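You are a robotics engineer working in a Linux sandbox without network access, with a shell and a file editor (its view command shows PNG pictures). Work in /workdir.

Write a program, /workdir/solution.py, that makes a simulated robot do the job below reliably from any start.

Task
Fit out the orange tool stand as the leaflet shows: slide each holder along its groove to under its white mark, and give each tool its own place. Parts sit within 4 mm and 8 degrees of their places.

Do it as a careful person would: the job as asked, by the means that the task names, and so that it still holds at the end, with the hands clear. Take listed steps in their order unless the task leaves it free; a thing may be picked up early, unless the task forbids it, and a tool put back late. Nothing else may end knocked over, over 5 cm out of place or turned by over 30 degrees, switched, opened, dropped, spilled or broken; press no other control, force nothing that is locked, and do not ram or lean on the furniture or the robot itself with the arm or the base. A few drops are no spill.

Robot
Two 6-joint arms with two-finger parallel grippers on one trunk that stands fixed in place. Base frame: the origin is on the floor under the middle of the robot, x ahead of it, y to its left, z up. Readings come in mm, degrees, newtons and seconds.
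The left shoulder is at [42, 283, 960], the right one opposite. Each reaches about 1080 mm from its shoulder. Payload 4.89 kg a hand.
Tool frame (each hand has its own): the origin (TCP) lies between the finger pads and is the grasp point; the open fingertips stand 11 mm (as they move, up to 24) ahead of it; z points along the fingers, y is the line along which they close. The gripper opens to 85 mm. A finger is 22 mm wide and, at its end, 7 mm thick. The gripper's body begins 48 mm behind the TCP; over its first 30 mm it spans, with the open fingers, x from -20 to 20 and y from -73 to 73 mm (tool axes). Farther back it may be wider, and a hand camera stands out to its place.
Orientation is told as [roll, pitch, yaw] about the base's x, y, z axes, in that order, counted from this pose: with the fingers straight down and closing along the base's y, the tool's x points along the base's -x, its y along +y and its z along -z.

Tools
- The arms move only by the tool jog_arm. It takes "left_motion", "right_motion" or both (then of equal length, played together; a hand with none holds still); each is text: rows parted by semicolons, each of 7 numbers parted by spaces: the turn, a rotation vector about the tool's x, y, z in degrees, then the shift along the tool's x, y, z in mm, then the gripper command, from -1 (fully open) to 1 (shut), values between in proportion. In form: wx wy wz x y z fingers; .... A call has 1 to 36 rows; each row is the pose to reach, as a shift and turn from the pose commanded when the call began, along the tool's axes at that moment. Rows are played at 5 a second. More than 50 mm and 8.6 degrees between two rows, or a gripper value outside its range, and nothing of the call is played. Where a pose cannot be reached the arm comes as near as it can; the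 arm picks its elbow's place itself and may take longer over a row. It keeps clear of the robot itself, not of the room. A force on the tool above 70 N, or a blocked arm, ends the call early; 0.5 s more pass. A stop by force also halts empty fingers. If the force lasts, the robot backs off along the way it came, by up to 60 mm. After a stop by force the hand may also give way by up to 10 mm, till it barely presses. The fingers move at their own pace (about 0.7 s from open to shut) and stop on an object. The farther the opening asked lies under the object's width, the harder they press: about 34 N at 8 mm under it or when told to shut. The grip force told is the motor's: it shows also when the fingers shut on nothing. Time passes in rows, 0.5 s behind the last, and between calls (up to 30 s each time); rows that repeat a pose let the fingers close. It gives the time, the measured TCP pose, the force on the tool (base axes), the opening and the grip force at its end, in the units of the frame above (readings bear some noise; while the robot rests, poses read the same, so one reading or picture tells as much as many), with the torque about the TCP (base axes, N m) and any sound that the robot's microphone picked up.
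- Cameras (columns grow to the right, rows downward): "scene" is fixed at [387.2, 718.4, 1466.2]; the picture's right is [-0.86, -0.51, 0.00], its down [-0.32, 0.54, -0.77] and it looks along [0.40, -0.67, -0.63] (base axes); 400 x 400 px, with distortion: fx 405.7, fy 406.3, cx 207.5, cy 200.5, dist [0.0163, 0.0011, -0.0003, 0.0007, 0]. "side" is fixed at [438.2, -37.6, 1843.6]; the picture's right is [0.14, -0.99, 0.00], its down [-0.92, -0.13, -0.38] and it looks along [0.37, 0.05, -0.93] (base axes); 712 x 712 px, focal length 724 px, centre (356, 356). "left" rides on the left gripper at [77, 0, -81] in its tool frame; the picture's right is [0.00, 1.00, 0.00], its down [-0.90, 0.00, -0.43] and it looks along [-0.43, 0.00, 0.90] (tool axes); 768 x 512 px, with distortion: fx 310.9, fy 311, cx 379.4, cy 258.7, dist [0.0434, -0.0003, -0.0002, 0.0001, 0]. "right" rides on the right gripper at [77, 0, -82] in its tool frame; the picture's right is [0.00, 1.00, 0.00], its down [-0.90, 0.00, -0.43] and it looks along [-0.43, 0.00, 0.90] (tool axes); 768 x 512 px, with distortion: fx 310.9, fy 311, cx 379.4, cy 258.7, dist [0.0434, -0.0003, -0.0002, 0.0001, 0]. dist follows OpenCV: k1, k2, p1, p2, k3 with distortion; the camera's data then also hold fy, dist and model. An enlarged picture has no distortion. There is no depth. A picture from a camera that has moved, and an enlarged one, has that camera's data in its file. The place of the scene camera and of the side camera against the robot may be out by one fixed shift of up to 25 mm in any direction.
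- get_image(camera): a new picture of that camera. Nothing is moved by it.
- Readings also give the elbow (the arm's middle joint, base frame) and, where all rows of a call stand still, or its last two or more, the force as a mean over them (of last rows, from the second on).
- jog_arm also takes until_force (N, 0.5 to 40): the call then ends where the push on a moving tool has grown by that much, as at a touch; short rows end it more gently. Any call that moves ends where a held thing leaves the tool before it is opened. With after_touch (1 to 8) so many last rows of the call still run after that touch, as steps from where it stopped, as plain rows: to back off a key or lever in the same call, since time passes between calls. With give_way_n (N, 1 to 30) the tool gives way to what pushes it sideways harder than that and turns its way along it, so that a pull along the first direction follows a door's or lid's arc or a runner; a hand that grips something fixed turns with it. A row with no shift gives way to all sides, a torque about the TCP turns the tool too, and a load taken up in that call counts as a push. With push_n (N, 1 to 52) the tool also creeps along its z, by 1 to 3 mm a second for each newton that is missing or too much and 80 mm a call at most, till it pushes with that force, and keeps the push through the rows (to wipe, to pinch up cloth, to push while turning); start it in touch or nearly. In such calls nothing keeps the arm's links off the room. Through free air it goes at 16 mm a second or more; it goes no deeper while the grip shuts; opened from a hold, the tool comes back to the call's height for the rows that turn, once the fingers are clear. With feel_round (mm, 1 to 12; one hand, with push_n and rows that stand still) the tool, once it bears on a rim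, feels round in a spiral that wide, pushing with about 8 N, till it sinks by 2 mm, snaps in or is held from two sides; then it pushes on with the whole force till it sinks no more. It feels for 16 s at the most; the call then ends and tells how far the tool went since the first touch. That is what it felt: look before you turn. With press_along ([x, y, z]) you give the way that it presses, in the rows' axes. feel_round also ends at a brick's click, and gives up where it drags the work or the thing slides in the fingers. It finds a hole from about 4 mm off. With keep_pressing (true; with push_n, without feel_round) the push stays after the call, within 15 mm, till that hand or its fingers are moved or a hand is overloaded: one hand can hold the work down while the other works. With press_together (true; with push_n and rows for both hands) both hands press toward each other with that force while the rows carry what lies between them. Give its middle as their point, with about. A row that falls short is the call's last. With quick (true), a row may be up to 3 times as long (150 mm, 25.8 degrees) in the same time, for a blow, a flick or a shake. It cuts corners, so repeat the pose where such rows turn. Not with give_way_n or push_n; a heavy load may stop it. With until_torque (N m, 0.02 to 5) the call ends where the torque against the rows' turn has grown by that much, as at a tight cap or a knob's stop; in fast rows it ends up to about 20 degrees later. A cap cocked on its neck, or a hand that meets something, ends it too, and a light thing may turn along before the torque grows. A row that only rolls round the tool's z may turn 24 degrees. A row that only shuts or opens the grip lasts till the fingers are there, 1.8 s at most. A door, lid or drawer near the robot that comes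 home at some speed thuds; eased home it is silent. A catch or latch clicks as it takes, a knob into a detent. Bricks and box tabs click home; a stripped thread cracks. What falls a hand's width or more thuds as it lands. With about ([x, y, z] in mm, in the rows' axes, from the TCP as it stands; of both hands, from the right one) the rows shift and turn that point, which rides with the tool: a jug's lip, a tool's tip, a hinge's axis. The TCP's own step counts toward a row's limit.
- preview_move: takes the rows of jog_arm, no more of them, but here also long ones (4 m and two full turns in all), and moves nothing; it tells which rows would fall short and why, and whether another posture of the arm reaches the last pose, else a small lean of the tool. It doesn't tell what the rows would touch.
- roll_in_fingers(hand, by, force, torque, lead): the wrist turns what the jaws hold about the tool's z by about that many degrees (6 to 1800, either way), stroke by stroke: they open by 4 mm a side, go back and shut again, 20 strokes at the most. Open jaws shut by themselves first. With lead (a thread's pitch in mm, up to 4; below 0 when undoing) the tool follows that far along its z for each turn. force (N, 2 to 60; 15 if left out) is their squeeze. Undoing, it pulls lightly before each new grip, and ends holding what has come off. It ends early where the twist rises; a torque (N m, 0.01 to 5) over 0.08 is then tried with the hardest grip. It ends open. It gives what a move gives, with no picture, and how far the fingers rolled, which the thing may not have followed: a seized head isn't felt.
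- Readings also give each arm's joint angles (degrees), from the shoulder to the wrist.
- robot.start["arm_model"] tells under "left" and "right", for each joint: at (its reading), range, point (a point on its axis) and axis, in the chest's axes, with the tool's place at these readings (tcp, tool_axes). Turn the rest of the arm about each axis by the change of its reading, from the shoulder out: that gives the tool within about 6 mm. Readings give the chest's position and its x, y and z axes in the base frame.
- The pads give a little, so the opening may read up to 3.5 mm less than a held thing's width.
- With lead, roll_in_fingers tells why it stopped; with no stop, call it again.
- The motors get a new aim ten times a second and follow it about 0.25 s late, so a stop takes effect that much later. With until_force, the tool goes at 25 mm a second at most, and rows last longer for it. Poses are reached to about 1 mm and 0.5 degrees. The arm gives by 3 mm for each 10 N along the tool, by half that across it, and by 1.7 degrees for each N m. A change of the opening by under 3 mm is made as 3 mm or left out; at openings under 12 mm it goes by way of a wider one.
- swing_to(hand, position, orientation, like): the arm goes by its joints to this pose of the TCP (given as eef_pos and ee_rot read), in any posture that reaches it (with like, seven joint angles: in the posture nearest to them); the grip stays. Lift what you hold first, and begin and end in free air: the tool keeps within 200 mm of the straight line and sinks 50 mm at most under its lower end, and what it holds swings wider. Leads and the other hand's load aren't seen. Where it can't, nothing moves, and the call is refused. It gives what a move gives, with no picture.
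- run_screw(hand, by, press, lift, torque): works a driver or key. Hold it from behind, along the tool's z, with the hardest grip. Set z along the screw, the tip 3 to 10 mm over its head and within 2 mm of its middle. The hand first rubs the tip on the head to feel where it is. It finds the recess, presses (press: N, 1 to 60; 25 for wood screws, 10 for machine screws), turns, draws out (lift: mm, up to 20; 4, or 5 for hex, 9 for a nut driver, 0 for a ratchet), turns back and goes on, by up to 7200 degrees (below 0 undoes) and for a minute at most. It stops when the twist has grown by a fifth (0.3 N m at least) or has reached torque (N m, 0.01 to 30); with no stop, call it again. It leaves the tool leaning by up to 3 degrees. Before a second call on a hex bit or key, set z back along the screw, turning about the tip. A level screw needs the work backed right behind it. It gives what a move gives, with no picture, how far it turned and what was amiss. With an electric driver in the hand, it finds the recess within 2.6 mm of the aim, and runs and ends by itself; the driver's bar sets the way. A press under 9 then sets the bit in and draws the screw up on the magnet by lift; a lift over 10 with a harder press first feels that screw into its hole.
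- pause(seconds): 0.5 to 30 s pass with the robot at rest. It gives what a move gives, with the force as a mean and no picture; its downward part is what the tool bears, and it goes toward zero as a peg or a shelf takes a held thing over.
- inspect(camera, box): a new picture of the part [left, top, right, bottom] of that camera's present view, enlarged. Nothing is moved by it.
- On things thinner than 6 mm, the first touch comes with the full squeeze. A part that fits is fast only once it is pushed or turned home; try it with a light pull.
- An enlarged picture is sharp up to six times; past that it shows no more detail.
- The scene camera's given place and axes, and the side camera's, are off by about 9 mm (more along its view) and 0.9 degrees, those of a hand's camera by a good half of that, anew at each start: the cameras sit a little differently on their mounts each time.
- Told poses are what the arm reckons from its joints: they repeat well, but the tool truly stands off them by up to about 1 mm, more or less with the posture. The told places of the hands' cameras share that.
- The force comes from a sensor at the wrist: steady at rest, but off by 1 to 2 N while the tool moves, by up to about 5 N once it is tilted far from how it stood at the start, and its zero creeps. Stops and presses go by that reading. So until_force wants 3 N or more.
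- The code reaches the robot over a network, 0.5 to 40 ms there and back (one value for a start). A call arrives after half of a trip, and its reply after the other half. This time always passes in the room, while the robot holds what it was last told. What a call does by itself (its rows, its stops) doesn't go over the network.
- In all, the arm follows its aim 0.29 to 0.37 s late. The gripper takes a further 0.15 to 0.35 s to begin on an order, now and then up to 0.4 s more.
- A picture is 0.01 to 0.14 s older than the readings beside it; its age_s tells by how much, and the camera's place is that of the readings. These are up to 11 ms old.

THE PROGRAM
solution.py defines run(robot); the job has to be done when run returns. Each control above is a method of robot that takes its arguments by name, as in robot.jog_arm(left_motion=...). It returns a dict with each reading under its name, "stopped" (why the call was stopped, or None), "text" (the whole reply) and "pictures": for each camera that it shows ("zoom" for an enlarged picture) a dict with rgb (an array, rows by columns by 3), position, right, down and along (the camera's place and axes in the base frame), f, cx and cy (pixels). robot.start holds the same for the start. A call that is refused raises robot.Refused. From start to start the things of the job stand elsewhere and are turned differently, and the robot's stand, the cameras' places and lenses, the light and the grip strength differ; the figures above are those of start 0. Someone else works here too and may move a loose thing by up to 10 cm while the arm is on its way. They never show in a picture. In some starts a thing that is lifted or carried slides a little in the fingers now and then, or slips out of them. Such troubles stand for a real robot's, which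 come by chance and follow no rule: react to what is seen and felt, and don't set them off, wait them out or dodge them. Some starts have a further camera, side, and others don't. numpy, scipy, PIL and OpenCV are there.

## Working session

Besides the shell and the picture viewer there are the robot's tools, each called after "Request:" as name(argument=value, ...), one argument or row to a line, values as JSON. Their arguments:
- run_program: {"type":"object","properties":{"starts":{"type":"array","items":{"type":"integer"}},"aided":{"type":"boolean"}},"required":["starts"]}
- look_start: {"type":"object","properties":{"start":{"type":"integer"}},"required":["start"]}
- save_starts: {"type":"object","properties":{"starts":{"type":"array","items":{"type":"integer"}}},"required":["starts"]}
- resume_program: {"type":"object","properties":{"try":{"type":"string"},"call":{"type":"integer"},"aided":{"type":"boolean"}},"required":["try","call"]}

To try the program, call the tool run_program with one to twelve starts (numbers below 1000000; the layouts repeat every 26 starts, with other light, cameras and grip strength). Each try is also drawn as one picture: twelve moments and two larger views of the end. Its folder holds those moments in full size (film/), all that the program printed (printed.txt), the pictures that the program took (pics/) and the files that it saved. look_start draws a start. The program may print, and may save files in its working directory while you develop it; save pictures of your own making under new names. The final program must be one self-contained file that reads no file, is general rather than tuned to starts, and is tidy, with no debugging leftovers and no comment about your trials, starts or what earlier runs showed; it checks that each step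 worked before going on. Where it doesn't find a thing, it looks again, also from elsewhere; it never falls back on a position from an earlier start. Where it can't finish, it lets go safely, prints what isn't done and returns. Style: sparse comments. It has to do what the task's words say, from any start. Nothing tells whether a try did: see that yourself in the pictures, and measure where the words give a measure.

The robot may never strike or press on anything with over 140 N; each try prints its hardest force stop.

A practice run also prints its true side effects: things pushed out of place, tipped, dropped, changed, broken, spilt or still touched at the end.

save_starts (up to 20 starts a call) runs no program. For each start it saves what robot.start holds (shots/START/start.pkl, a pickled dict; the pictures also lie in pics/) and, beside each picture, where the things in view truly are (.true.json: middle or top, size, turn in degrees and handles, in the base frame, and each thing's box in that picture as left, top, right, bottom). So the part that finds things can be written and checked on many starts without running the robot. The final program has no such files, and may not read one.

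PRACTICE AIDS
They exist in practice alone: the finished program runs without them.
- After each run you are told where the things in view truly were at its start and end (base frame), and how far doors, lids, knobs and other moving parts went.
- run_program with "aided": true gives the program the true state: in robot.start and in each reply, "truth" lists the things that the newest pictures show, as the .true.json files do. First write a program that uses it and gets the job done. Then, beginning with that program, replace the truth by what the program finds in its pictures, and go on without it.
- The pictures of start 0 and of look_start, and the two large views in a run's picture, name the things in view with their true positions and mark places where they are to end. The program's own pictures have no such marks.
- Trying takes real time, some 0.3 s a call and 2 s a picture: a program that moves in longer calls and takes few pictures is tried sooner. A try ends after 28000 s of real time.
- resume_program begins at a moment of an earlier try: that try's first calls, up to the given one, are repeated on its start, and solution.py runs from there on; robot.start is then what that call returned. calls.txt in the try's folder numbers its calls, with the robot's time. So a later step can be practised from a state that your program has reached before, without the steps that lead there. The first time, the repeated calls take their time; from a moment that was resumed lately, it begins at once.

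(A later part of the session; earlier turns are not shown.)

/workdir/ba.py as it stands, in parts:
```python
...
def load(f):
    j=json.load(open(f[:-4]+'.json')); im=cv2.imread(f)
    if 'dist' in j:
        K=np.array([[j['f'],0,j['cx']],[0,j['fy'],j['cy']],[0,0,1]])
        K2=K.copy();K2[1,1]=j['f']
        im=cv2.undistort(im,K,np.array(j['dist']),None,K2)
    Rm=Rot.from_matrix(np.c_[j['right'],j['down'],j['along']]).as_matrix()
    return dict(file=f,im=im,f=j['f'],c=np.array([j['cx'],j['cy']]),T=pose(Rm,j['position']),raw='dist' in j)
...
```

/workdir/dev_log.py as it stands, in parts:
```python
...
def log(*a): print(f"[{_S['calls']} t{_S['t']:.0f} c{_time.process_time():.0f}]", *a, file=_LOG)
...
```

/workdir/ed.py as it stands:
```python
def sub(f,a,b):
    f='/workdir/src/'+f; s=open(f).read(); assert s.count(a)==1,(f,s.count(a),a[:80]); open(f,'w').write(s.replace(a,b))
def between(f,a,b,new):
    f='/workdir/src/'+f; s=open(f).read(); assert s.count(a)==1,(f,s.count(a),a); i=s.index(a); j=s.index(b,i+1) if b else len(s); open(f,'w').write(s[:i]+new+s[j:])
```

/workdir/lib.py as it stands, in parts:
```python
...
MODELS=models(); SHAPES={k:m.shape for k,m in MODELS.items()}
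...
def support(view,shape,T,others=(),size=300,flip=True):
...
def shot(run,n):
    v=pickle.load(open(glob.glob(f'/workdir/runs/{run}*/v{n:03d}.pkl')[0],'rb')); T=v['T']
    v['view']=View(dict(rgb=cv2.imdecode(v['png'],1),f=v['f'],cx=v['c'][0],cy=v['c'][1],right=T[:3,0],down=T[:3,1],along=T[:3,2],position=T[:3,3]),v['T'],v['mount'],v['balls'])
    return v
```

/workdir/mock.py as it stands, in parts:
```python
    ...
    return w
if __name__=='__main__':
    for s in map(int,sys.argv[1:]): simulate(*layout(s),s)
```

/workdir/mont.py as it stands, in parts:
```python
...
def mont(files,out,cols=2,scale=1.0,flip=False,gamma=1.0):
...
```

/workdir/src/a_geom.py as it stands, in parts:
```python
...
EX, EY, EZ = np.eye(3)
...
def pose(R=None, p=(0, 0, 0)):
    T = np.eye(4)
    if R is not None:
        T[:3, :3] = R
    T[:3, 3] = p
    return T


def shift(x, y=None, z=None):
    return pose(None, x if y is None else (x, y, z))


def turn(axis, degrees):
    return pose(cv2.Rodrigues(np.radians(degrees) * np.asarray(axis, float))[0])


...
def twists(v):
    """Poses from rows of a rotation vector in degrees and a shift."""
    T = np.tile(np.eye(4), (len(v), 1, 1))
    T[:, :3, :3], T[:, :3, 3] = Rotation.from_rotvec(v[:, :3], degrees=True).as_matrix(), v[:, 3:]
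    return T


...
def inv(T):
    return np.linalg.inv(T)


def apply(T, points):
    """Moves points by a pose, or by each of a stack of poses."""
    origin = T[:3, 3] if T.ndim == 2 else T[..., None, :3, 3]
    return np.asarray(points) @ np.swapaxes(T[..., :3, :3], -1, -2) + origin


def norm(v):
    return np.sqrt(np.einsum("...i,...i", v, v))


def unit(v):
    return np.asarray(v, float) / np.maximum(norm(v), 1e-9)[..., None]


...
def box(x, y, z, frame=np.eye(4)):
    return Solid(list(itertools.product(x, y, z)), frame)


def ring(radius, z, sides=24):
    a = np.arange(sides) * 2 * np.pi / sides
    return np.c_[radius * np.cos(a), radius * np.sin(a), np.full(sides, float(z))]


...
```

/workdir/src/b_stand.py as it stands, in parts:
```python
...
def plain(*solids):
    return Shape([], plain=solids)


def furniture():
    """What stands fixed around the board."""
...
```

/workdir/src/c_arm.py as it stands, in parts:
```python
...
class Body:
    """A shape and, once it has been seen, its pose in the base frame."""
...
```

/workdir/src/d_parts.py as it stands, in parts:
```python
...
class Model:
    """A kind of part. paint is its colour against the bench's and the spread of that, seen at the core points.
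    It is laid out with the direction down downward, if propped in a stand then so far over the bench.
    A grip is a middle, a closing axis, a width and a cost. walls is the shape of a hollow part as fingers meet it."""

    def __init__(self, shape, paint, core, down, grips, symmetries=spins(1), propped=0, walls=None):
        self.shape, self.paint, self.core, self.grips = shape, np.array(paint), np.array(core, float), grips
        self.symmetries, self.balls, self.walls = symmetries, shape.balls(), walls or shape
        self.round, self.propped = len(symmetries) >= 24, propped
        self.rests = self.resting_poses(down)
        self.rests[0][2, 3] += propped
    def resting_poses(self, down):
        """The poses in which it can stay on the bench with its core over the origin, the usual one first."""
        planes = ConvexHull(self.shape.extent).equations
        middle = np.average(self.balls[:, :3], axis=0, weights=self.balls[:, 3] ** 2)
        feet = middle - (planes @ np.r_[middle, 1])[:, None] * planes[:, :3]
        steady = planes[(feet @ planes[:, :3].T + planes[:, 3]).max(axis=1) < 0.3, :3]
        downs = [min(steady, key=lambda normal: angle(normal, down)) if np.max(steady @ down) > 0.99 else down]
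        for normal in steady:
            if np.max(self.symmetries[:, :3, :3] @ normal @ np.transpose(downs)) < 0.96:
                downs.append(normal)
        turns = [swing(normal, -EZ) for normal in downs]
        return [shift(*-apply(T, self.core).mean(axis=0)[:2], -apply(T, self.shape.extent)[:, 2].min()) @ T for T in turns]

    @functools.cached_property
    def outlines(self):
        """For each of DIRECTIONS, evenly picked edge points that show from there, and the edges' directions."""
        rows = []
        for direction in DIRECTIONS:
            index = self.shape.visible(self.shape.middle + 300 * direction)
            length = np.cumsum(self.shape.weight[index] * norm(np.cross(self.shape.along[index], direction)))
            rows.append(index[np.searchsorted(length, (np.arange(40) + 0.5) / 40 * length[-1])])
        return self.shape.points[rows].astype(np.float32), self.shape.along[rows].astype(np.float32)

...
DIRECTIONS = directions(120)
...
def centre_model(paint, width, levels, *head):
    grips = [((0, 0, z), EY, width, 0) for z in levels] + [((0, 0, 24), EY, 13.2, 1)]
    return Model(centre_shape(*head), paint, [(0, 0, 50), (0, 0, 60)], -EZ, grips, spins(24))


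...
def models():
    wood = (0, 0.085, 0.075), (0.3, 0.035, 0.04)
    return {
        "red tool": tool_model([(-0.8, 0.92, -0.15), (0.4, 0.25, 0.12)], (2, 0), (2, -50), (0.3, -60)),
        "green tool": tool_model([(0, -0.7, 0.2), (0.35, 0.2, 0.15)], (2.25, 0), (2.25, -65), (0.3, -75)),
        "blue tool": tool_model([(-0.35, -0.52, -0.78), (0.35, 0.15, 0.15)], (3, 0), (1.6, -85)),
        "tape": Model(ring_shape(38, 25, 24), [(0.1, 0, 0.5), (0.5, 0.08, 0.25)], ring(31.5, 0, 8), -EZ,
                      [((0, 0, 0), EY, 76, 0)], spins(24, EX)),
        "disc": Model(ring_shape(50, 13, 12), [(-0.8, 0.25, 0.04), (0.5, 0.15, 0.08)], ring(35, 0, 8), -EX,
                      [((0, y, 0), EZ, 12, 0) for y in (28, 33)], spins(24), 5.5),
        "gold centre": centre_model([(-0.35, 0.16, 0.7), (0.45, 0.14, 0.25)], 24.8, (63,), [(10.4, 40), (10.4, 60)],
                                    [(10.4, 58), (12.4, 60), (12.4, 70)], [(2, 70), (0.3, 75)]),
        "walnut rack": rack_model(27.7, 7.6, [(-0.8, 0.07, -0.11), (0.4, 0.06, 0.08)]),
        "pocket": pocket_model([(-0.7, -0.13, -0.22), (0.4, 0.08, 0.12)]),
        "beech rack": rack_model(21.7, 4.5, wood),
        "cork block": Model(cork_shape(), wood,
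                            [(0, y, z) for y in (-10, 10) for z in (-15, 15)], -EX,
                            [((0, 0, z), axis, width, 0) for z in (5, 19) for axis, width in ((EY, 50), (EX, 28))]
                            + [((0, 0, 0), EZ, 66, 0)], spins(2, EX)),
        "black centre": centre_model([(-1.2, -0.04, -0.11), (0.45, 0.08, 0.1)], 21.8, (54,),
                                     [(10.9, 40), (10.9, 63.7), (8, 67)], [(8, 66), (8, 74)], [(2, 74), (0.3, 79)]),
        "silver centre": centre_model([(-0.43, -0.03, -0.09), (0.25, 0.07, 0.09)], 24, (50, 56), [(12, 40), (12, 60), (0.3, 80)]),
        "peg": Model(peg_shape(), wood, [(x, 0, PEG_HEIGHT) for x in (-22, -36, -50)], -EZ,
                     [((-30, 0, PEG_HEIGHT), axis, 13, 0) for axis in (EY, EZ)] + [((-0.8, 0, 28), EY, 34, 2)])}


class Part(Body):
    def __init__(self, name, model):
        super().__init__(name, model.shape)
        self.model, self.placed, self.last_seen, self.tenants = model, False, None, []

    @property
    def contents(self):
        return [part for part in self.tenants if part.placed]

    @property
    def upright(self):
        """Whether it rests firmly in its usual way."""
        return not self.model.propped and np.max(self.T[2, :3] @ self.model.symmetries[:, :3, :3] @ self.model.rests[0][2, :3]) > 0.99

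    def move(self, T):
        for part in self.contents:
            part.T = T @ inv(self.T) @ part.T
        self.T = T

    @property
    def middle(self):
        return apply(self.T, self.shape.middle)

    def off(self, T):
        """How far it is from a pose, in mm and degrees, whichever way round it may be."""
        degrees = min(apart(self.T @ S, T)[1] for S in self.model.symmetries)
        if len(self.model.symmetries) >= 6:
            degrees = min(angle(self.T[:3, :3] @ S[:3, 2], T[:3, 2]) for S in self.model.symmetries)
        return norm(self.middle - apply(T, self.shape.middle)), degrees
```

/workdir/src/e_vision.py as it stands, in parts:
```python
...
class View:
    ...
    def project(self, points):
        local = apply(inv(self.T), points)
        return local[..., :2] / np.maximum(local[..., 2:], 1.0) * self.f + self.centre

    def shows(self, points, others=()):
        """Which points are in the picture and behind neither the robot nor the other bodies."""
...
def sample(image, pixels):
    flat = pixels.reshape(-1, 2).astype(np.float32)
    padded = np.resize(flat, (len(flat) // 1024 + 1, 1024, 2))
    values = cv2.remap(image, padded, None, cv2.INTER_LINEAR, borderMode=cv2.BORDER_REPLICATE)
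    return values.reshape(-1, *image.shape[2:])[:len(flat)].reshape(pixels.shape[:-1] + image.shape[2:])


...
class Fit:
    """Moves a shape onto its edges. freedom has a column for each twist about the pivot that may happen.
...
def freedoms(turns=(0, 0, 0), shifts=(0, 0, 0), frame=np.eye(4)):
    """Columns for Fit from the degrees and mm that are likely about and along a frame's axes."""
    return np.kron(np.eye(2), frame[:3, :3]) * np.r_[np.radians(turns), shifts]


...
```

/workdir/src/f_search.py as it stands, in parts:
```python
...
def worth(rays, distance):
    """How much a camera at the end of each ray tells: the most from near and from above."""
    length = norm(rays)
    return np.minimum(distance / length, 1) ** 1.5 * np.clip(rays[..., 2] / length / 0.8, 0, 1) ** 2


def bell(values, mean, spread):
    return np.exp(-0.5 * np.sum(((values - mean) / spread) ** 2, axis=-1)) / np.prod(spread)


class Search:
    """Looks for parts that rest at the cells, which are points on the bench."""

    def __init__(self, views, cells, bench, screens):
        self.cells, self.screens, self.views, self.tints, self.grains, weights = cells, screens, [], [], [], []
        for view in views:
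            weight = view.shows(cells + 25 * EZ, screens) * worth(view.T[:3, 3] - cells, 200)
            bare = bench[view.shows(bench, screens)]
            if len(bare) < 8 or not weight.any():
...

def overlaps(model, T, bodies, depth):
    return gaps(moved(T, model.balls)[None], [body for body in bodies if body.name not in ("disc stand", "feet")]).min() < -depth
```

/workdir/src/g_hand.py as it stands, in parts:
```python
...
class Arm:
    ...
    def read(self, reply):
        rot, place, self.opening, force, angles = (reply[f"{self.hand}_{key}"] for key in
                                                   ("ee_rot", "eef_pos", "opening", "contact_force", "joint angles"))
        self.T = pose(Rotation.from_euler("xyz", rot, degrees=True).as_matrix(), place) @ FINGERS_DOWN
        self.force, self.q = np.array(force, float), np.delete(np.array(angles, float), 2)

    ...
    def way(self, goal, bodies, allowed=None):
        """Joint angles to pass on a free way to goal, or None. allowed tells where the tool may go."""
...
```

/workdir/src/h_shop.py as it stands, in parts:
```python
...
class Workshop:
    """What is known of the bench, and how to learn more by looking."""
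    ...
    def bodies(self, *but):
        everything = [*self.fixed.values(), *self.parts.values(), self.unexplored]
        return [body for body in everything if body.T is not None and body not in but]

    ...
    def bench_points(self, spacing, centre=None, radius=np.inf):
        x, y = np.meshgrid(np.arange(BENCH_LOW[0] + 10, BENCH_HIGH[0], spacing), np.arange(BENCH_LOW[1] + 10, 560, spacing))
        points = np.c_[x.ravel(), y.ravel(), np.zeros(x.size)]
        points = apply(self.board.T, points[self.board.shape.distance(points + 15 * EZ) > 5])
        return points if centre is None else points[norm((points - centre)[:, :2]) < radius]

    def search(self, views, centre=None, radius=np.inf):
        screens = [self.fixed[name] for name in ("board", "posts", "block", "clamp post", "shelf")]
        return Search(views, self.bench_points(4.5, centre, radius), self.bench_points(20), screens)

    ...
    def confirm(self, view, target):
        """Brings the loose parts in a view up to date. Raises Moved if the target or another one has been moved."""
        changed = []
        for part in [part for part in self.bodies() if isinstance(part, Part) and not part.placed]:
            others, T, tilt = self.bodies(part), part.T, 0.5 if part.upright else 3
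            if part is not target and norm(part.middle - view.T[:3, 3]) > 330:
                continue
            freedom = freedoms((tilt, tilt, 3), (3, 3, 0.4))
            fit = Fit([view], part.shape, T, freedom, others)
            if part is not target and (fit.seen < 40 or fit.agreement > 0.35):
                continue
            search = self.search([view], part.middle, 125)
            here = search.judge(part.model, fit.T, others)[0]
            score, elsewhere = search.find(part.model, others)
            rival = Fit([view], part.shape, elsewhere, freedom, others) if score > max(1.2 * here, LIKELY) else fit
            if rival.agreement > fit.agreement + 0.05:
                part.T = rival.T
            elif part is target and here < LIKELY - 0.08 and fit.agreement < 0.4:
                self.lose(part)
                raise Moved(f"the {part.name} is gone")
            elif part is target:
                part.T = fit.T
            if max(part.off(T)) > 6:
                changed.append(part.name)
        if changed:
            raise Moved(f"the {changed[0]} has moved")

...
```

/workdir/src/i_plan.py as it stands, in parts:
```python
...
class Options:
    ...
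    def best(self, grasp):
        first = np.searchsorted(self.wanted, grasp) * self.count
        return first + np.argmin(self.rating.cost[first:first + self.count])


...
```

View /tmp/m.png

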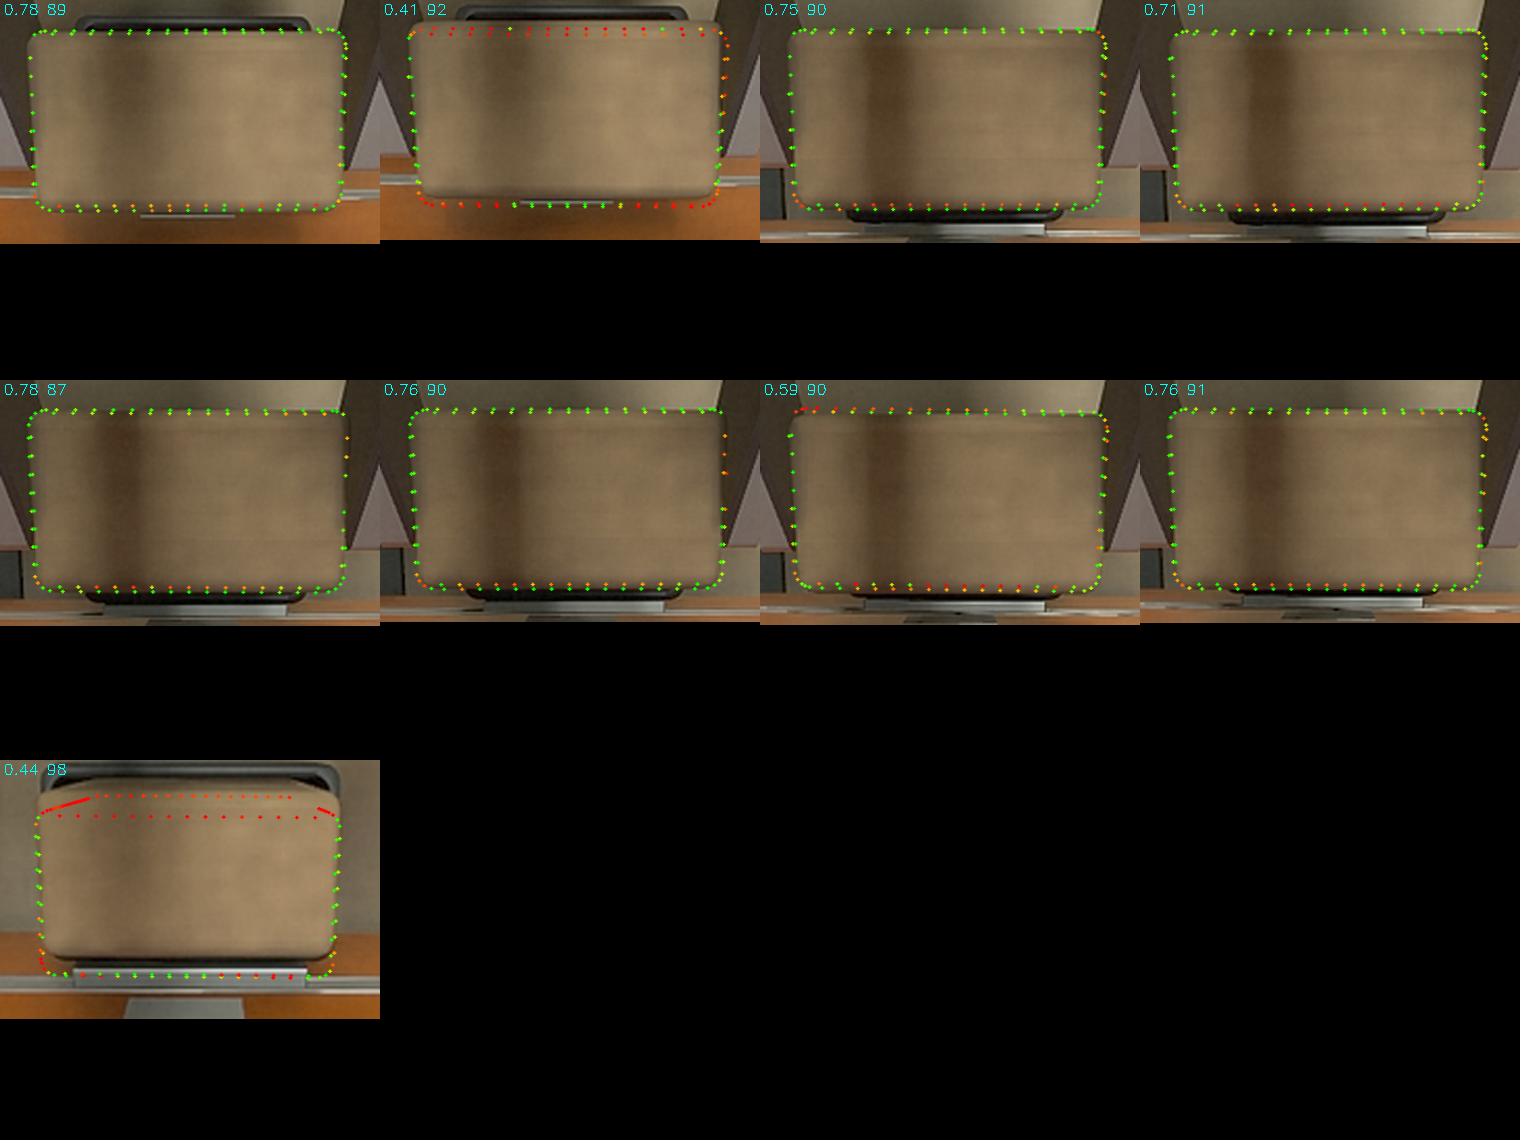

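```bash
cd /workdir; cat > ds.py <<'EOF'
exec(open('/workdir/lib.py').read())
import re
def looks(run):
    out={}; 
    for l in open(f'/workdir/runs/{run}/log.txt'):
        m=re.match(r'\[(\d+) .*look (\d+) ',l)
        if m: out[int(m[2])]=int(m[1])
        if '] survey' in l: ns=max(out)
    return out,ns
def views(run,ns):
    L,n0=looks(run); M={}
    for n in range(n0+1,max(L)+1):
        s=pickle.load(open(f'/workdir/runs/{run}/v{n:03d}.pkl','rb')); M.setdefault(s['hand'],s['mount']); B=s['board']
        if len(M)==2: break
    V=[]
    for n in ns:
        s=shot(run,n); s['view'].mount=M.get(s['hand'],s['mount']); s['view'].n=n; V.append(s['view'])
    return V,B
def shop(B,parts=None):
    w=Workshop.__new__(Workshop); w.rng=np.random.default_rng(1)
    w.fixed={n:Body(n,s) for n,s in furniture().items()}; w.board=w.fixed['board']
    for b in w.fixed.values(): b.T=B
    w.parts={name: Part(name, model) for kind, model in MODELS.items() for name in (("inner peg", "outer peg") if kind == "peg" else (kind,))}
    w.unexplored=Body('u',plain(box((0,1),(0,1),(0,1))))
    for k,(T,p) in (parts or {}).items(): w.parts[k].T,w.parts[k].placed=T,p
    return w
def state(run,n): return pickle.load(open(f'/workdir/runs/{run}/v{n:03d}.pkl','rb'))['parts']
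EOF
cat > t41.py <<'EOF'
exec(open('/workdir/ds.py').read())
for k,m in MODELS.items(): print(k,[ (r[2,:3].round(2).tolist(),round(r[2,3],1)) for r in m.rests])
for run,rng_,name,P in [('033_start23',range(3,17),'silver centre',(745,218,752)),('033_start23',range(3,17),'black centre',(699,258,751)),('033_start17',None,'silver centre',(675,243,752)),('033_start19',None,'silver centre',(717,178,752))]:
    L,n0=looks(run)
    if rng_ is None: rng_=[n for n,c in L.items() if ((118<c<370) if '17' in run else (253<c<345))]
    V,B=views(run,rng_); P=np.array(P,float); V=[v for v in V if v.shows(P[None]+[[0,0,0],[20,0,0],[-20,0,0],[0,20,0],[0,-20,0]]).all() and norm(v.T[:3,3]-P)<450]
    m=MODELS[name]; best=[]
    for a in range(0,360,12):
        T=turn(EZ,a)@m.rests[1]; T=shift(P-apply(T,m.shape.middle))@T
        f=Fit(V[:4] if '19' not in run else V[-3:],m.shape,T,freedoms((4,4,6),(4,4,2))); best.append((f.agreement,f.T))
    ag,T=max(best,key=lambda x:x[0]); print(run,name,len(V),round(ag,2),apply(T,m.shape.middle),T[:3,2])
    w=shop(B); S=w.search(V,P,100)
    for v,t in zip(S.views,S.tints):
        print('  ',v.n,f'{Fit([v],m.shape,T,freedoms(),spreads=(0.5,)).agreement:.2f}',*[sample(t,v.project(apply(T,[(0,0,z)])))[0] for z in (12,28,50,60)])
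EOF
python3 t41.py
```

```text
red tool [([0.0, 1.0, 0.0], np.float64(10.7)), ([-0.0, 0.0, -1.0], np.float64(74.0)), ([0.0, 0.0, 1.0], np.float64(60.0))]
green tool [([0.0, 1.0, 0.0], np.float64(10.7)), ([-0.0, 0.0, -1.0], np.float64(74.0)), ([0.0, 0.0, 1.0], np.float64(75.0))]
blue tool [([0.0, 1.0, 0.0], np.float64(10.7)), ([-0.0, 0.0, -1.0], np.float64(74.0)), ([0.0, 0.0, 1.0], np.float64(85.0))]
tape [([0.0, 0.0, 1.0], np.float64(12.0)), ([-1.0, 0.09, 0.0], np.float64(37.9))]
disc [([1.0, 0.09, -0.0], np.float64(55.3)), ([0.0, 0.0, 1.0], np.float64(6.0)), ([-0.0, 0.0, -1.0], np.float64(6.0))]
gold centre [([0.0, 0.0, 1.0], np.float64(0.0)), ([-0.99, 0.13, 0.1], np.float64(6.3)), ([-0.36, 0.15, -0.92], np.float64(69.3)), ([-0.0, 0.0, -1.0], np.float64(75.0))]
walnut rack [([0.0, 0.0, 1.0], np.float64(0.0)), ([1.0, 0.0, 0.0], np.float64(45.6)), ([0.0, 1.0, 0.0], np.float64(56.0)), ([0.0, -1.0, 0.0], np.float64(56.0)), ([0.42, 0.0, -0.91], np.float64(44.2)), ([-0.98, 0.0, 0.22], np.float64(0.0))]
pocket [([0.0, 0.0, 1.0], np.float64(0.0)), ([0.16, 0.78, -0.6], np.float64(49.5)), ([-0.55, 0.83, 0.05], np.float64(23.2)), ([0.16, -0.78, -0.6], np.float64(49.5)), ([-0.55, -0.83, 0.05], np.float64(23.2)), ([0.0, 1.0, 0.0], np.float64(31.0)), ([0.37, 0.0, -0.93], np.float64(45.5)), ([1.0, 0.0, 0.0], np.float64(43.6)), ([-0.98, 0.0, 0.22], np.float64(0.0)), ([0.0, -1.0, 0.0], np.float64(31.0))]
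beech rack [([0.0, 0.0, 1.0], np.float64(0.0)), ([1.0, 0.0, 0.0], np.float64(45.6)), ([0.0, 1.0, 0.0], np.float64(56.0)), ([0.0, -1.0, 0.0], np.float64(56.0)), ([0.5, 0.0, -0.87], np.float64(41.5)), ([-0.98, 0.0, 0.22], np.float64(0.0))]
cork block [([1.0, 0.0, 0.0], np.float64(14.0)), ([0.0, 0.0, 1.0], np.float64(33.0)), ([0.0, -1.0, 0.0], np.float64(25.0)), ([0.0, -0.57, 0.82], np.float64(40.1))]
black centre [([0.0, 0.0, 1.0], np.float64(0.0)), ([0.99, 0.13, 0.0], np.float64(10.8)), ([-0.0, 0.0, -1.0], np.float64(79.0))]
silver centre [([0.0, 0.0, 1.0], np.float64(0.0)), ([0.79, 0.61, 0.0], np.float64(11.9)), ([-0.0, 0.0, -1.0], np.float64(80.0))]
peg [([0.1, 0.0, 1.0], np.float64(0.2)), ([0.15, 0.99, 0.0], np.float64(17.1)), ([0.15, -0.99, 0.0], np.float64(17.1)), ([0.41, 0.0, -0.91], np.float64(44.5)), ([0.44, -0.55, -0.71], np.float64(43.3)), ([0.44, 0.55, -0.71], np.float64(43.3)), ([-0.98, 0.0, 0.22], np.float64(0.0))]
033_start23 silver centre 5 0.62 [745.4  216.55 751.33] [-0.97  0.23  0.  ]
   5 0.66 [-0.23  0.02 -0.21] [-0.07 -0.18 -0.26] [ 0.25 -0.18 -0.28] [ 0.34 -0.17 -0.28]
   6 0.59 [-0.18  0.01 -0.22] [-0.   -0.16 -0.28] [ 0.1  -0.19 -0.29] [ 0.17 -0.18 -0.29]
   8 0.71 [ 0.08 -0.16 -0.26] [ 0.14 -0.17 -0.27] [ 0.17 -0.17 -0.28] [ 0.11 -0.18 -0.29]
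   9 0.47 [ 0.58 -0.15 -0.3 ] [ 0.69 -0.14 -0.3 ] [ 0.69 -0.14 -0.3 ] [ 0.3  -0.17 -0.29]
   13 0.53 [-0.13 -0.14 -0.24] [-0.02 -0.19 -0.26] [ 0.45 -0.16 -0.29] [ 0.2  -0.16 -0.27]
033_start23 black centre 5 0.65 [698.96 256.91 750.57] [-0.93  0.37  0.03]
   5 0.68 [ 0.02 -0.19 -0.29] [ 0.12 -0.17 -0.28] [-0.73 -0.09 -0.19] [-0.7  -0.09 -0.2 ]
   6 0.61 [ 0.07 -0.17 -0.28] [ 0.13 -0.19 -0.29] [-0.92 -0.11 -0.21] [-0.89 -0.11 -0.2 ]
   8 0.58 [ 0.03 -0.15 -0.26] [ 0.08 -0.17 -0.27] [-0.96 -0.08 -0.2 ] [-0.96 -0.08 -0.21]
   12 0.50 [ 0.06 -0.15 -0.26] [ 0.12 -0.17 -0.28] [-1.24 -0.06 -0.21] [-1.02 -0.08 -0.22]
   13 0.41 [ 0.07 -0.15 -0.28] [ 0.38 -0.15 -0.29] [-0.62 -0.1  -0.21] [-0.61 -0.09 -0.2 ]
033_start17 silver centre 16 0.61 [676.31 243.56 752.06] [-0.85 -0.52  0.  ]
   30 0.00 [-0.09 -0.02 -0.01] [-0.08 -0.02  0.  ] [-0.13  0.01  0.01] [-0.14  0.01  0.01]
   32 0.77 [ 0.11 -0.2  -0.28] [ 0.17 -0.21 -0.29] [ 0.15 -0.2  -0.29] [ 0.45 -0.17 -0.3 ]
   39 0.79 [-0.15 -0.13 -0.21] [ 0.12 -0.19 -0.29] [ 0.17 -0.15 -0.29] [ 0.24 -0.17 -0.3 ]
   47 0.81 [ 0.19 -0.16 -0.29] [ 0.56 -0.14 -0.32] [ 0.68 -0.14 -0.34] [ 0.39 -0.14 -0.29]
   49 0.77 [ 0.03 -0.16 -0.29] [ 0.18 -0.15 -0.3 ] [ 0.55 -0.14 -0.32] [ 0.56 -0.14 -0.32]
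   50 0.71 [-0.06 -0.18 -0.29] [-0.09 -0.17 -0.28] [ 0.28 -0.16 -0.3 ] [ 0.56 -0.14 -0.32]
   51 0.38 [-0.01 -0.19 -0.28] [ 0.01 -0.2  -0.29] [ 0.34 -0.17 -0.3 ] [ 0.57 -0.16 -0.32]
   75 0.29 [ 0.04 -0.18 -0.28] [ 0.11 -0.18 -0.28] [ 0.39 -0.14 -0.29] [ 0.52 -0.13 -0.31]
   77 0.80 [ 0.03 -0.17 -0.25] [ 0.11 -0.14 -0.27] [ 0.29 -0.14 -0.28] [ 0.09 -0.14 -0.28]
   78 0.30 [ 0.05 -0.18 -0.27] [ 0.16 -0.17 -0.27] [ 0.55 -0.13 -0.3 ] [ 0.5  -0.13 -0.3 ]
   79 0.82 [ 0.17 -0.13 -0.27] [ 0.39 -0.13 -0.29] [ 0.42 -0.14 -0.3 ] [ 0.17 -0.16 -0.27]
   85 0.55 [ 0.31 -0.15 -0.29] [ 0.52 -0.14 -0.32] [ 0.64 -0.14 -0.33] [ 0.35 -0.14 -0.29]
   100 0.33 [-0.01 -0.19 -0.28] [ 0.09 -0.18 -0.29] [ 0.54 -0.12 -0.31] [ 0.54 -0.12 -0.31]
   101 0.41 [ 0.16 -0.17 -0.28] [ 0.45 -0.15 -0.29] [ 0.68 -0.12 -0.31] [ 0.53 -0.15 -0.29]
   104 0.67 [ 0.33 -0.13 -0.29] [ 0.46 -0.14 -0.31] [ 0.34 -0.15 -0.3 ] [ 0.03 -0.13 -0.27]
   110 0.67 [ 0.25 -0.15 -0.29] [ 0.44 -0.15 -0.31] [ 0.6  -0.14 -0.32] [ 0.46 -0.14 -0.3 ]
033_start19 silver centre 15 0.47 [716.96 178.22 753.91] [ 1.   -0.05  0.08]
   57 0.12 [-0.25 -0.01 -0.02] [-0.25 -0.01 -0.02] [-0.34 -0.   -0.02] [-0.2  -0.02 -0.02]
   58 0.16 [-0.34 -0.01 -0.05] [-0.86 -0.03 -0.04] [-0.33  0.01 -0.01] [-0.37 -0.01 -0.03]
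   59 0.15 [-0.34 -0.01 -0.04] [-0.79 -0.02 -0.04] [-0.52  0.01  0.02] [-0.58 -0.01 -0.01]
   60 0.24 [ 0.06 -0.01 -0.03] [-0.02 -0.01 -0.04] [-0.45 -0.03 -0.06] [-0.44 -0.02 -0.03]
   61 0.15 [-0.09  0.   -0.02] [-0.17  0.   -0.02] [-0.22  0.   -0.02] [-0.18 -0.01 -0.02]
   70 0.21 [-0.62 -0.01 -0.03] [-1.17 -0.04 -0.07] [-0.33  0.   -0.01] [-0.34  0.   -0.  ]
   73 0.20 [ 0.03 -0.01 -0.05] [-0.11 -0.02 -0.06] [-0.35  0.02  0.01] [-0.35  0.02  0.03]
   74 0.12 [ 0.01 -0.   -0.  ] [-0.07 -0.   -0.03] [-0.08  0.   -0.  ] [ 0.02 -0.02 -0.01]
   76 0.12 [-0.22 -0.02  0.  ] [-0.41 -0.    0.01] [-0.29 -0.02  0.02] [-0.23 -0.02 -0.05]
   79 0.20 [-0.23 -0.11 -0.24] [-0.17 -0.14 -0.28] [-0.14 -0.09 -0.26] [-0.44  0.2  -0.13]
   81 0.22 [-0.34 -0.15 -0.29] [-0.23 -0.1  -0.24] [-0.45  0.19 -0.16] [-0.71  0.4   0.05]
   83 0.13 [ 0.19 -0.17 -0.29] [ 0.01 -0.16 -0.28] [-0.15  0.04 -0.22] [-0.57  0.34 -0.02]
   85 0.52 [-0.33 -0.07 -0.19] [-0.36 -0.07 -0.22] [-0.08 -0.11 -0.26] [-0.34  0.1  -0.18]
   86 0.57 [-0.49 -0.01 -0.15] [-0.41 -0.09 -0.25] [-0.3   0.04 -0.21] [-0.54  0.28 -0.04]
   87 0.28 [-0.28 -0.06 -0.2 ] [-0.25 -0.1  -0.27] [-0.23 -0.02 -0.23] [-0.46  0.28 -0.06]
```

```bash
cd /workdir; cat > t42.py <<'EOF'
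import glob,re
ok=[];bad=[]
for f in sorted(glob.glob('runs/0[23][2-5]_*/log.txt')+glob.glob('runs/015*/log.txt')):
    L=open(f).read().split('\n')
    for i,l in enumerate(L):
        m=re.search(r'  confirm (.*?) \[.*\] (\d\.\d+)$',l)
        if m:
            nxt=' '.join(L[i+1:i+5])
            (bad if 'missed' in nxt else ok).append((float(m[2]),m[1],f.split('/')[1]))
print(len(ok)); print(sorted(ok)[:22]); print(sorted(bad))
EOF
python3 t42.py; cat > t43.py <<'EOF'
exec(open('/workdir/ds.py').read())
import collections
D=collections.defaultdict(list)
for f in sorted(glob.glob('runs/0[23][2-5]_*/log.txt')+glob.glob('runs/01[578]*/log.txt')):
    for l in open(f):
        if '] survey' in l: break
        m=re.search(r'find (.*) (\d\.\d+)',l)
        if m: D[m[1]].append((float(m[2]),f.split('/')[1][9:]))
for k,v in D.items(): print(k,len(v),'median',np.median([a for a,_ in v]),' '.join(f'{a}@{b}' for a,b in sorted(v)[:9]))
EOF
python3 t43.py
```

```text
436
[(0.4, 'beech rack', '033_start17'), (0.51, 'silver centre', '033_start19'), (0.57, 'disc', '033_start16'), (0.58, 'green tool', '032_start11'), (0.59, 'green tool', '033_start21'), (0.59, 'silver centre', '033_start21'), (0.6, 'disc', '025_start25'), (0.6, 'disc', '033_start19'), (0.62, 'cork block', '022_start25'), (0.62, 'green tool', '015_start3'), (0.62, 'walnut rack', '023_start25'), (0.63, 'cork block', '025_start25'), (0.63, 'green tool', '025_start9'), (0.63, 'walnut rack', '023_start25'), (0.63, 'walnut rack', '023_start25'), (0.64, 'cork block', '023_start25'), (0.64, 'green tool', '033_start14'), (0.64, 'pocket', '015_start2'), (0.64, 'red tool', '032_start6'), (0.64, 'silver centre', '033_start23'), (0.64, 'walnut rack', '023_start25'), (0.64, 'walnut rack', '023_start25')]
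[(0.28, 'pocket', '033_start17'), (0.28, 'pocket', '033_start17'), (0.3, 'pocket', '033_start17'), (0.34, 'pocket', '033_start17'), (0.34, 'pocket', '033_start17'), (0.36, 'pocket', '033_start17'), (0.37, 'pocket', '033_start17'), (0.46, 'pocket', '033_start17'), (0.58, 'inner peg', '033_start17'), (0.63, 'green tool', '033_start23'), (0.64, 'green tool', '033_start23'), (0.66, 'red tool', '015_start3'), (0.68, 'green tool', '033_start23'), (0.68, 'green tool', '033_start23'), (0.71, 'inner peg', '033_start17'), (0.76, 'green tool', '033_start23'), (0.78, 'green tool', '033_start23'), (0.82, 'silver centre', '033_start14'), (0.88, 'gold centre', '025_start25'), (0.9, 'tape', '032_start6')]
red tool 33 median 0.59 0.43@0 0.52@16 0.53@13 0.55@23 0.56@13 0.56@17 0.56@22 0.56@25 0.56@7
green tool 33 median 0.62 0.55@21 0.56@22 0.56@23 0.57@14 0.57@21 0.58@13 0.58@17 0.59@0 0.59@13
blue tool 33 median 0.65 0.55@21 0.57@16 0.57@22 0.59@10 0.59@13 0.59@25 0.59@9 0.6@13 0.61@21
tape 33 median 0.67 0.53@16 0.59@10 0.59@25 0.63@25 0.63@3 0.64@13 0.64@9 0.65@0 0.65@12
disc 41 median 0.41 0.26@25 0.26@25 0.26@25 0.26@25 0.26@25 0.27@25 0.27@25 0.27@25 0.27@25
gold centre 33 median 0.53 0.33@14 0.39@21 0.41@23 0.42@17 0.44@20 0.45@1 0.45@10 0.46@17 0.46@5
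walnut rack 33 median 0.64 0.53@6 0.55@13 0.56@21 0.57@14 0.58@13 0.58@23 0.59@11 0.6@25 0.6@25
pocket 33 median 0.59 0.45@16 0.46@25 0.47@5 0.48@20 0.5@3 0.52@10 0.52@2 0.54@12 0.54@9
beech rack 33 median 0.65 0.31@25 0.45@11 0.49@25 0.53@13 0.56@10 0.56@25 0.57@13 0.59@25 0.6@23
cork block 33 median 0.69 0.52@16 0.54@10 0.61@25 0.64@25 0.64@25 0.65@21 0.65@25 0.66@13 0.67@0
black centre 34 median 0.66 0.2@23 0.29@23 0.56@21 0.59@25 0.6@16 0.6@25 0.6@6 0.61@19 0.61@2
silver centre 41 median 0.45 0.15@23 0.15@23 0.15@23 0.15@23 0.16@23 0.18@20 0.19@5 0.19@5 0.19@5
inner peg 66 median 0.64 0.51@16 0.52@16 0.56@25 0.57@10 0.57@10 0.57@22 0.58@13 0.58@25 0.58@25
```

```bash
cd /workdir; cat > /tmp/e.py <<'EOF'
from ed import *
sub('d_parts.py','''    """A kind of part. paint is its colour against the bench's and the spread of that, seen at the core points.
''','''    """A kind of part. paint is its colour against the bench's and the spread of that, seen at the core points;
    bare metal has a second pair for when it has fallen over and mirrors the ceiling.
''')
sub('d_parts.py','''        planes = ConvexHull(self.shape.extent).equations
''','''        hull = ConvexHull(self.shape.extent)
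        planes, (a, b, c) = hull.equations, np.swapaxes(hull.points[hull.simplices], 0, 1)
''')
sub('d_parts.py','''        steady = planes[(feet @ planes[:, :3].T + planes[:, 3]).max(axis=1) < 0.3, :3]
''','''        steady = planes[((feet @ planes[:, :3].T + planes[:, 3]).max(axis=1) < 0.3) & (norm(np.cross(b - a, c - a)) > 4), :3]
''')
sub('d_parts.py','''centre_model([(-0.43, -0.03, -0.09), (0.25, 0.07, 0.09)], 24, (50, 56), [(12, 40), (12, 60), (0.3, 80)]),''',
'''centre_model([(-0.43, -0.03, -0.09), (0.25, 0.07, 0.09), (0.2, -0.14, -0.27), (0.35, 0.07, 0.07)],
                                      24, (50, 56), [(12, 40), (12, 60), (0.3, 80)]),''')
between('f_search.py','class Search:','def overlaps','''def outline_match(view, grain, points, along):
    """How well the grain of a picture follows edges, given by points and directions in the camera's frame."""
    flat = points[..., :2] / points[..., 2:]
    u, v = np.moveaxis(along[..., :2] - flat * along[..., 2:], -1, 0)
    seen = sample(grain, flat * view.f + view.centre)
    return np.mean((seen[..., 0] * (v * v - u * u) - seen[..., 1] * 2 * u * v) / (u * u + v * v + 1e-6), axis=-1)


class Search:
    """Looks for parts that rest at the cells, which are points on the bench."""

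    def __init__(self, views, cells, bench, screens, rng):
        self.cells, self.rng, self.views, self.tints, self.grains, weights = cells, rng, [], [], [], []
        for view in views:
            weight = view.shows(cells + 25 * EZ, screens) * worth(view.T[:3, 3] - cells, 200)
            bare = bench[view.shows(bench, screens)]
            if len(bare) < 8 or not weight.any():
                continue
            r, g, b = cv2.split(np.log(cv2.GaussianBlur(view.rgb.astype(np.float32), (0, 0), 1) + 8))
            tint = cv2.merge([g, r - g, g - b])
            dx, dy = (cv2.Sobel(view.tone, -1, *order) for order in ((1, 0), (0, 1)))
            xx, yy, xy = (np.sum(a * b, axis=2) for a, b in ((dx, dx), (dy, dy), (dx, dy)))
            grain = cv2.merge([xx - yy, 2 * xy]) / (xx + yy + 9 * np.median(xx + yy) + 30)[..., None]
            self.views.append(view)
            self.tints.append(tint - np.median(sample(tint, view.project(bare)), axis=0))
            self.grains.append(cv2.GaussianBlur(grain, (0, 0), 1.6))
            weights.append(weight)
        weights = np.reshape(weights, (-1, len(cells)))
        weights *= weights > 0.3 * weights.max(axis=0, initial=0)
        self.weights = weights / (weights.sum(axis=0) + 0.02)

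    def cell(self, model, T):
        return np.argmin(norm(self.cells - apply(T, model.core).mean(axis=0)))

    def colour(self, model, cells, points, T):
        """How well the pictures show the paint of the model, tilted like T, at points with a row for each of the cells."""
        score, paint = np.zeros(points.shape[:-2]), model.paint[:2] if T[2, 2] > 0.8 else model.paint[-2:]
        for view, tint, weight in zip(self.views, self.tints, self.weights[:, cells]):
            seen = sample(tint, view.project(points[weight > 0]))
            mine = bell(seen, *paint)
            share = (mine / (mine + bell(seen, (-0.1, 0.005, 0), (0.3, 0.035, 0.045)) + 10)).mean(axis=-1)
            score[weight > 0] += weight[weight > 0, None] * share
        return score

    def edges(self, model, cells, poses):
        """How well the pictures show the model's outline, for each of the cells and each of the poses there."""
        score = np.zeros((len(cells), len(poses)))
        points, along = model.outlines
        for view, grain, weight in zip(self.views, self.grains, self.weights[:, cells]):
            back, mine = inv(view.T), np.flatnonzero(weight)
            rays = unit(view.T[:3, 3] - self.cells[cells[mine]])
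            places = apply(back, self.cells[cells[mine]]).astype(np.float32)
            for k, T in enumerate(poses if len(mine) else ()):
                side = np.argmax(rays @ T[:3, :3] @ DIRECTIONS.T, axis=1)
                R = (back[:3, :3] @ T[:3, :3]).T.astype(np.float32)
                local = (points @ R + (back[:3, :3] @ T[:3, 3]).astype(np.float32))[side] + places[:, None]
                score[mine, k] += weight[mine] * outline_match(view, grain, local, (along @ R)[side])
        return score

    def guesses(self, model, rest, count):
        """The likeliest poses for one way of resting, apart from each other."""
        def turned(n):
            same = model.round and abs(rest[2, 2]) > 0.99
            return np.array([turn(EZ, 360 * k / n) @ rest for k in range(1 if same else n)])

        def colour(cells, poses):
            return self.colour(model, cells, self.cells[cells, None, None] + apply(poses, model.core), rest)

        cells = np.arange(len(self.cells))
        cells = np.argsort(-colour(cells, turned(6)).max(axis=1))[:max(len(cells) // 12, 400)]
        poses = turned(int(np.clip(model.shape.radius, 36, 60)))
        score = self.edges(model, cells, poses) * (0.15 + colour(cells, poses))
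        found = []
        for _ in range(count):
            i, k = np.unravel_index(np.argmax(score), score.shape)
            if score[i, k] > 0:
                found.append((score[i, k], shift(self.cells[cells[i]]) @ poses[k]))
            near = norm(self.cells[cells] - self.cells[cells[i]]) < 15
            score[np.ix_(near, model.round | (poses[:, 0, :3] @ poses[k, 0, :3] > 0.85))] = 0
        return found

    def tumble(self, model, T):
        """Lets a guess tilt and rise, as on top of something else, to where its outline shows best."""
        cell, (points, along), middle = self.cell(model, T), model.outlines, shift(model.shape.middle)
        best, count = T[None], 1200
        for size in 1, 0.8, 0.6, 0.45, 0.3, 0.2, 0.12, 0.07:
            moves = twists(size * self.rng.normal(size=(count, 6)) * np.repeat([600 / model.shape.radius, 6], 3))
            trials = np.vstack([best, best[self.rng.integers(len(best), size=count)] @ middle @ moves @ inv(middle)])
            trials[:, 2, 3] += np.maximum(self.cells[cell, 2] - 2 - (trials[:, 2] @ np.c_[model.shape.extent, np.ones(len(model.shape.extent))].T).min(axis=1), 0)
            score = 0
            for i in np.argsort(-self.weights[:, cell])[:4]:
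                local = (inv(self.views[i].T) @ trials).astype(np.float32)
                side = np.argmin(((local @ middle)[:, None, :3, 3] @ local[:, :3, :3])[:, 0] @ DIRECTIONS.T, axis=1)
                grain = cv2.GaussianBlur(self.grains[i], (0, 0), 4 * size)
                score += self.weights[i, cell] * outline_match(self.views[i], grain, apply(local, points[side]), along[side] @ np.swapaxes(local[:, :3, :3], 1, 2))
            score *= 0.15 + self.colour(model, [cell], apply(trials, model.core)[None], T)[0]
            best = trials[np.argsort(-score)[:int(5 + 40 * size)]]
        return best[0]

    def judge(self, model, T, others):
        """Fits the model near a pose. Returns a score from 0 to 1 and the fitted pose."""
        cell = self.cell(model, T)
        views = [self.views[i] for i in np.argsort(-self.weights[:, cell])[:5] if self.weights[i, cell] > 0]
        tilt = 0 if model.steady(T) else 4
        fit = Fit(views, model.shape, T, freedoms((tilt, tilt, 6), (5, 5, 2)), others)
        colour = self.colour(model, [cell], apply(fit.T, model.core)[None, None], T)[0, 0]
        return fit.agreement * (0.2 + 0.8 * colour), fit.T

    def find(self, model, others, fallen=False, heaped=False):
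        """Score and pose of the best match that is clear of the other bodies. It may have fallen over, or even lie on others."""
        guesses = [self.guesses(model, rest, 12) for rest in (model.rests if fallen else model.rests[:1])]
        guesses = [[guess for guess in row if not overlaps(model, guess[1], others, 6)] for row in guesses]
        poses = [T for _, T in sorted(sum(guesses, []), key=lambda guess: -guess[0])[:10 if fallen else 5]]
        if heaped:
            poses += [self.tumble(model, T) for row in guesses for _, T in row[:3]]
        found = [self.judge(model, T, others) for T in poses]
        found = [match for match in found if not overlaps(model, match[1], others, 6)]
        if not found:
            return 0, None
        score, T = max(found, key=lambda match: match[0])
        nearby = [self.judge(model, shift(step) @ T, others) for step in ring(4.5, 0, 4)]
        return max([(score, T)] + nearby, key=lambda match: match[0])


''')
sub('d_parts.py','''    @functools.cached_property
    def outlines(self):''','''    def steady(self, T):
        """Whether a pose is one of resting firmly in the usual way."""
        return not self.propped and np.max(T[2, :3] @ self.symmetries[:, :3, :3] @ self.rests[0][2, :3]) > 0.9995

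    @functools.cached_property
    def outlines(self):''')
between('d_parts.py','''    @property
    def upright(self):''','    def move(self, T):','')
sub('h_shop.py','0.5 if part.upright else 3','0.5 if part.model.steady(part.T) else 3')
sub('h_shop.py','self.bench_points(20), screens)','self.bench_points(20), screens, self.rng)')
EOF
PYTHONPATH=. python3 /tmp/e.py; grep -n "upright\|\.cover\|\.screens" src/*.py mock.py dev_log.py
cat > t44.py <<'EOF'
exec(open('/workdir/ds.py').read())
def case(run,ns,name,P,radius=60,known=True,**k):
    V,B=views(run,ns); w=shop(B,state(run,ns[-1]) if known else None); part=w.parts[name]; part.T=None
    S=w.search(V,np.array(P,float),radius); others=[b for b in w.bodies(part) if not isinstance(b,Part) or b.placed]
    out=[]
    for kw in dict(fallen=True),dict(fallen=True,heaped=True):
        t=time.time(); sc,T=S.find(part.model,others,**kw); out.append(T)
        print(run,name,ns,kw.get('heaped',False),f'{sc:.2f} {time.time()-t:.1f}s',None if T is None else (apply(T,part.shape.middle),T[2,:3]))
    if T is not None: ims.extend(cv2.copyMakeBorder(i,0,250-i.shape[0],0,250-i.shape[1],0) for i in [support(v,part.shape,T,size=250) for v in S.views[:3]])
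ims=[]
if __name__=='__main__':
  case('033_start17',[18,19,20],'pocket',(785,-345,740))
  case('033_start17',[20,22,26],'pocket',(785,-345,740))
  case('033_start23',[5,6,8],'silver centre',(725,235,740),100)
  case('033_start23',[5,6,8],'black centre',(725,235,740),100)
  case('033_start17',[39,47,49],'silver centre',(680,235,740),100)
  case('033_start19',[85,86,87],'silver centre',(717,178,740),100)
  case('032_start6',[73,74,75],'outer peg',(778,-106,740))
  case('033_start17',[18,19,20],'silver centre',(785,-345,740))
  mont(ims,'/tmp/m.png',6)
EOF
python3 t44.py
```

```text
033_start17 pocket [18, 19, 20] False 0.47 2.1s (array([ 767.69, -330.7 ,  756.53]), array([ 0.25, -0.07, -0.97]))
033_start17 pocket [18, 19, 20] True 0.64 7.9s (array([ 771.83, -341.48,  775.06]), array([-0.36,  0.01,  0.93]))
033_start17 pocket [20, 22, 26] False 0.36 1.9s (array([ 779.13, -325.47,  758.07]), array([ 0.22, -0.05, -0.97]))
033_start17 pocket [20, 22, 26] True 0.37 8.4s (array([ 772.66, -341.31,  774.53]), array([-0.35,  0.04,  0.93]))
033_start23 silver centre [5, 6, 8] False 0.66 0.6s (array([745.53, 216.42, 751.22]), array([0.72, 0.69, 0.01]))
033_start23 silver centre [5, 6, 8] True 0.66 1.6s (array([745.53, 216.44, 751.21]), array([0.53, 0.85, 0.01]))
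033_start23 black centre [5, 6, 8] False 0.64 0.6s (array([698.88, 256.6 , 750.61]), array([0.97, 0.24, 0.02]))
033_start23 black centre [5, 6, 8] True 0.63 1.7s (array([698.9, 256.6, 750.6]), array([0.98, 0.21, 0.02]))
033_start17 silver centre [39, 47, 49] False 0.76 0.5s (array([676.42, 243.44, 752.25]), array([0.78, 0.62, 0.  ]))
033_start17 silver centre [39, 47, 49] True 0.77 1.6s (array([676.4 , 243.48, 752.18]), array([0.63, 0.78, 0.  ]))
033_start19 silver centre [85, 86, 87] False 0.31 0.6s (array([716.75, 187.13, 756.15]), array([ 0.5 ,  0.87, -0.  ]))
033_start19 silver centre [85, 86, 87] True 0.33 1.7s (array([716.62, 186.1 , 747.64]), array([0.98, 0.08, 0.17]))
032_start6 outer peg [73, 74, 75] False 0.60 1.8s (array([ 777.83, -105.89,  754.13]), array([0.15, 0.99, 0.02]))
032_start6 outer peg [73, 74, 75] True 0.60 6.4s (array([ 777.83, -105.91,  754.04]), array([0.15, 0.99, 0.02]))
033_start17 silver centre [18, 19, 20] False 0.29 0.6s (array([ 786.53, -363.97,  772.28]), array([0., 0., 1.]))
033_start17 silver centre [18, 19, 20] True 0.37 1.8s (array([ 785.49, -365.91,  767.87]), array([0.81, 0.43, 0.4 ]))
```

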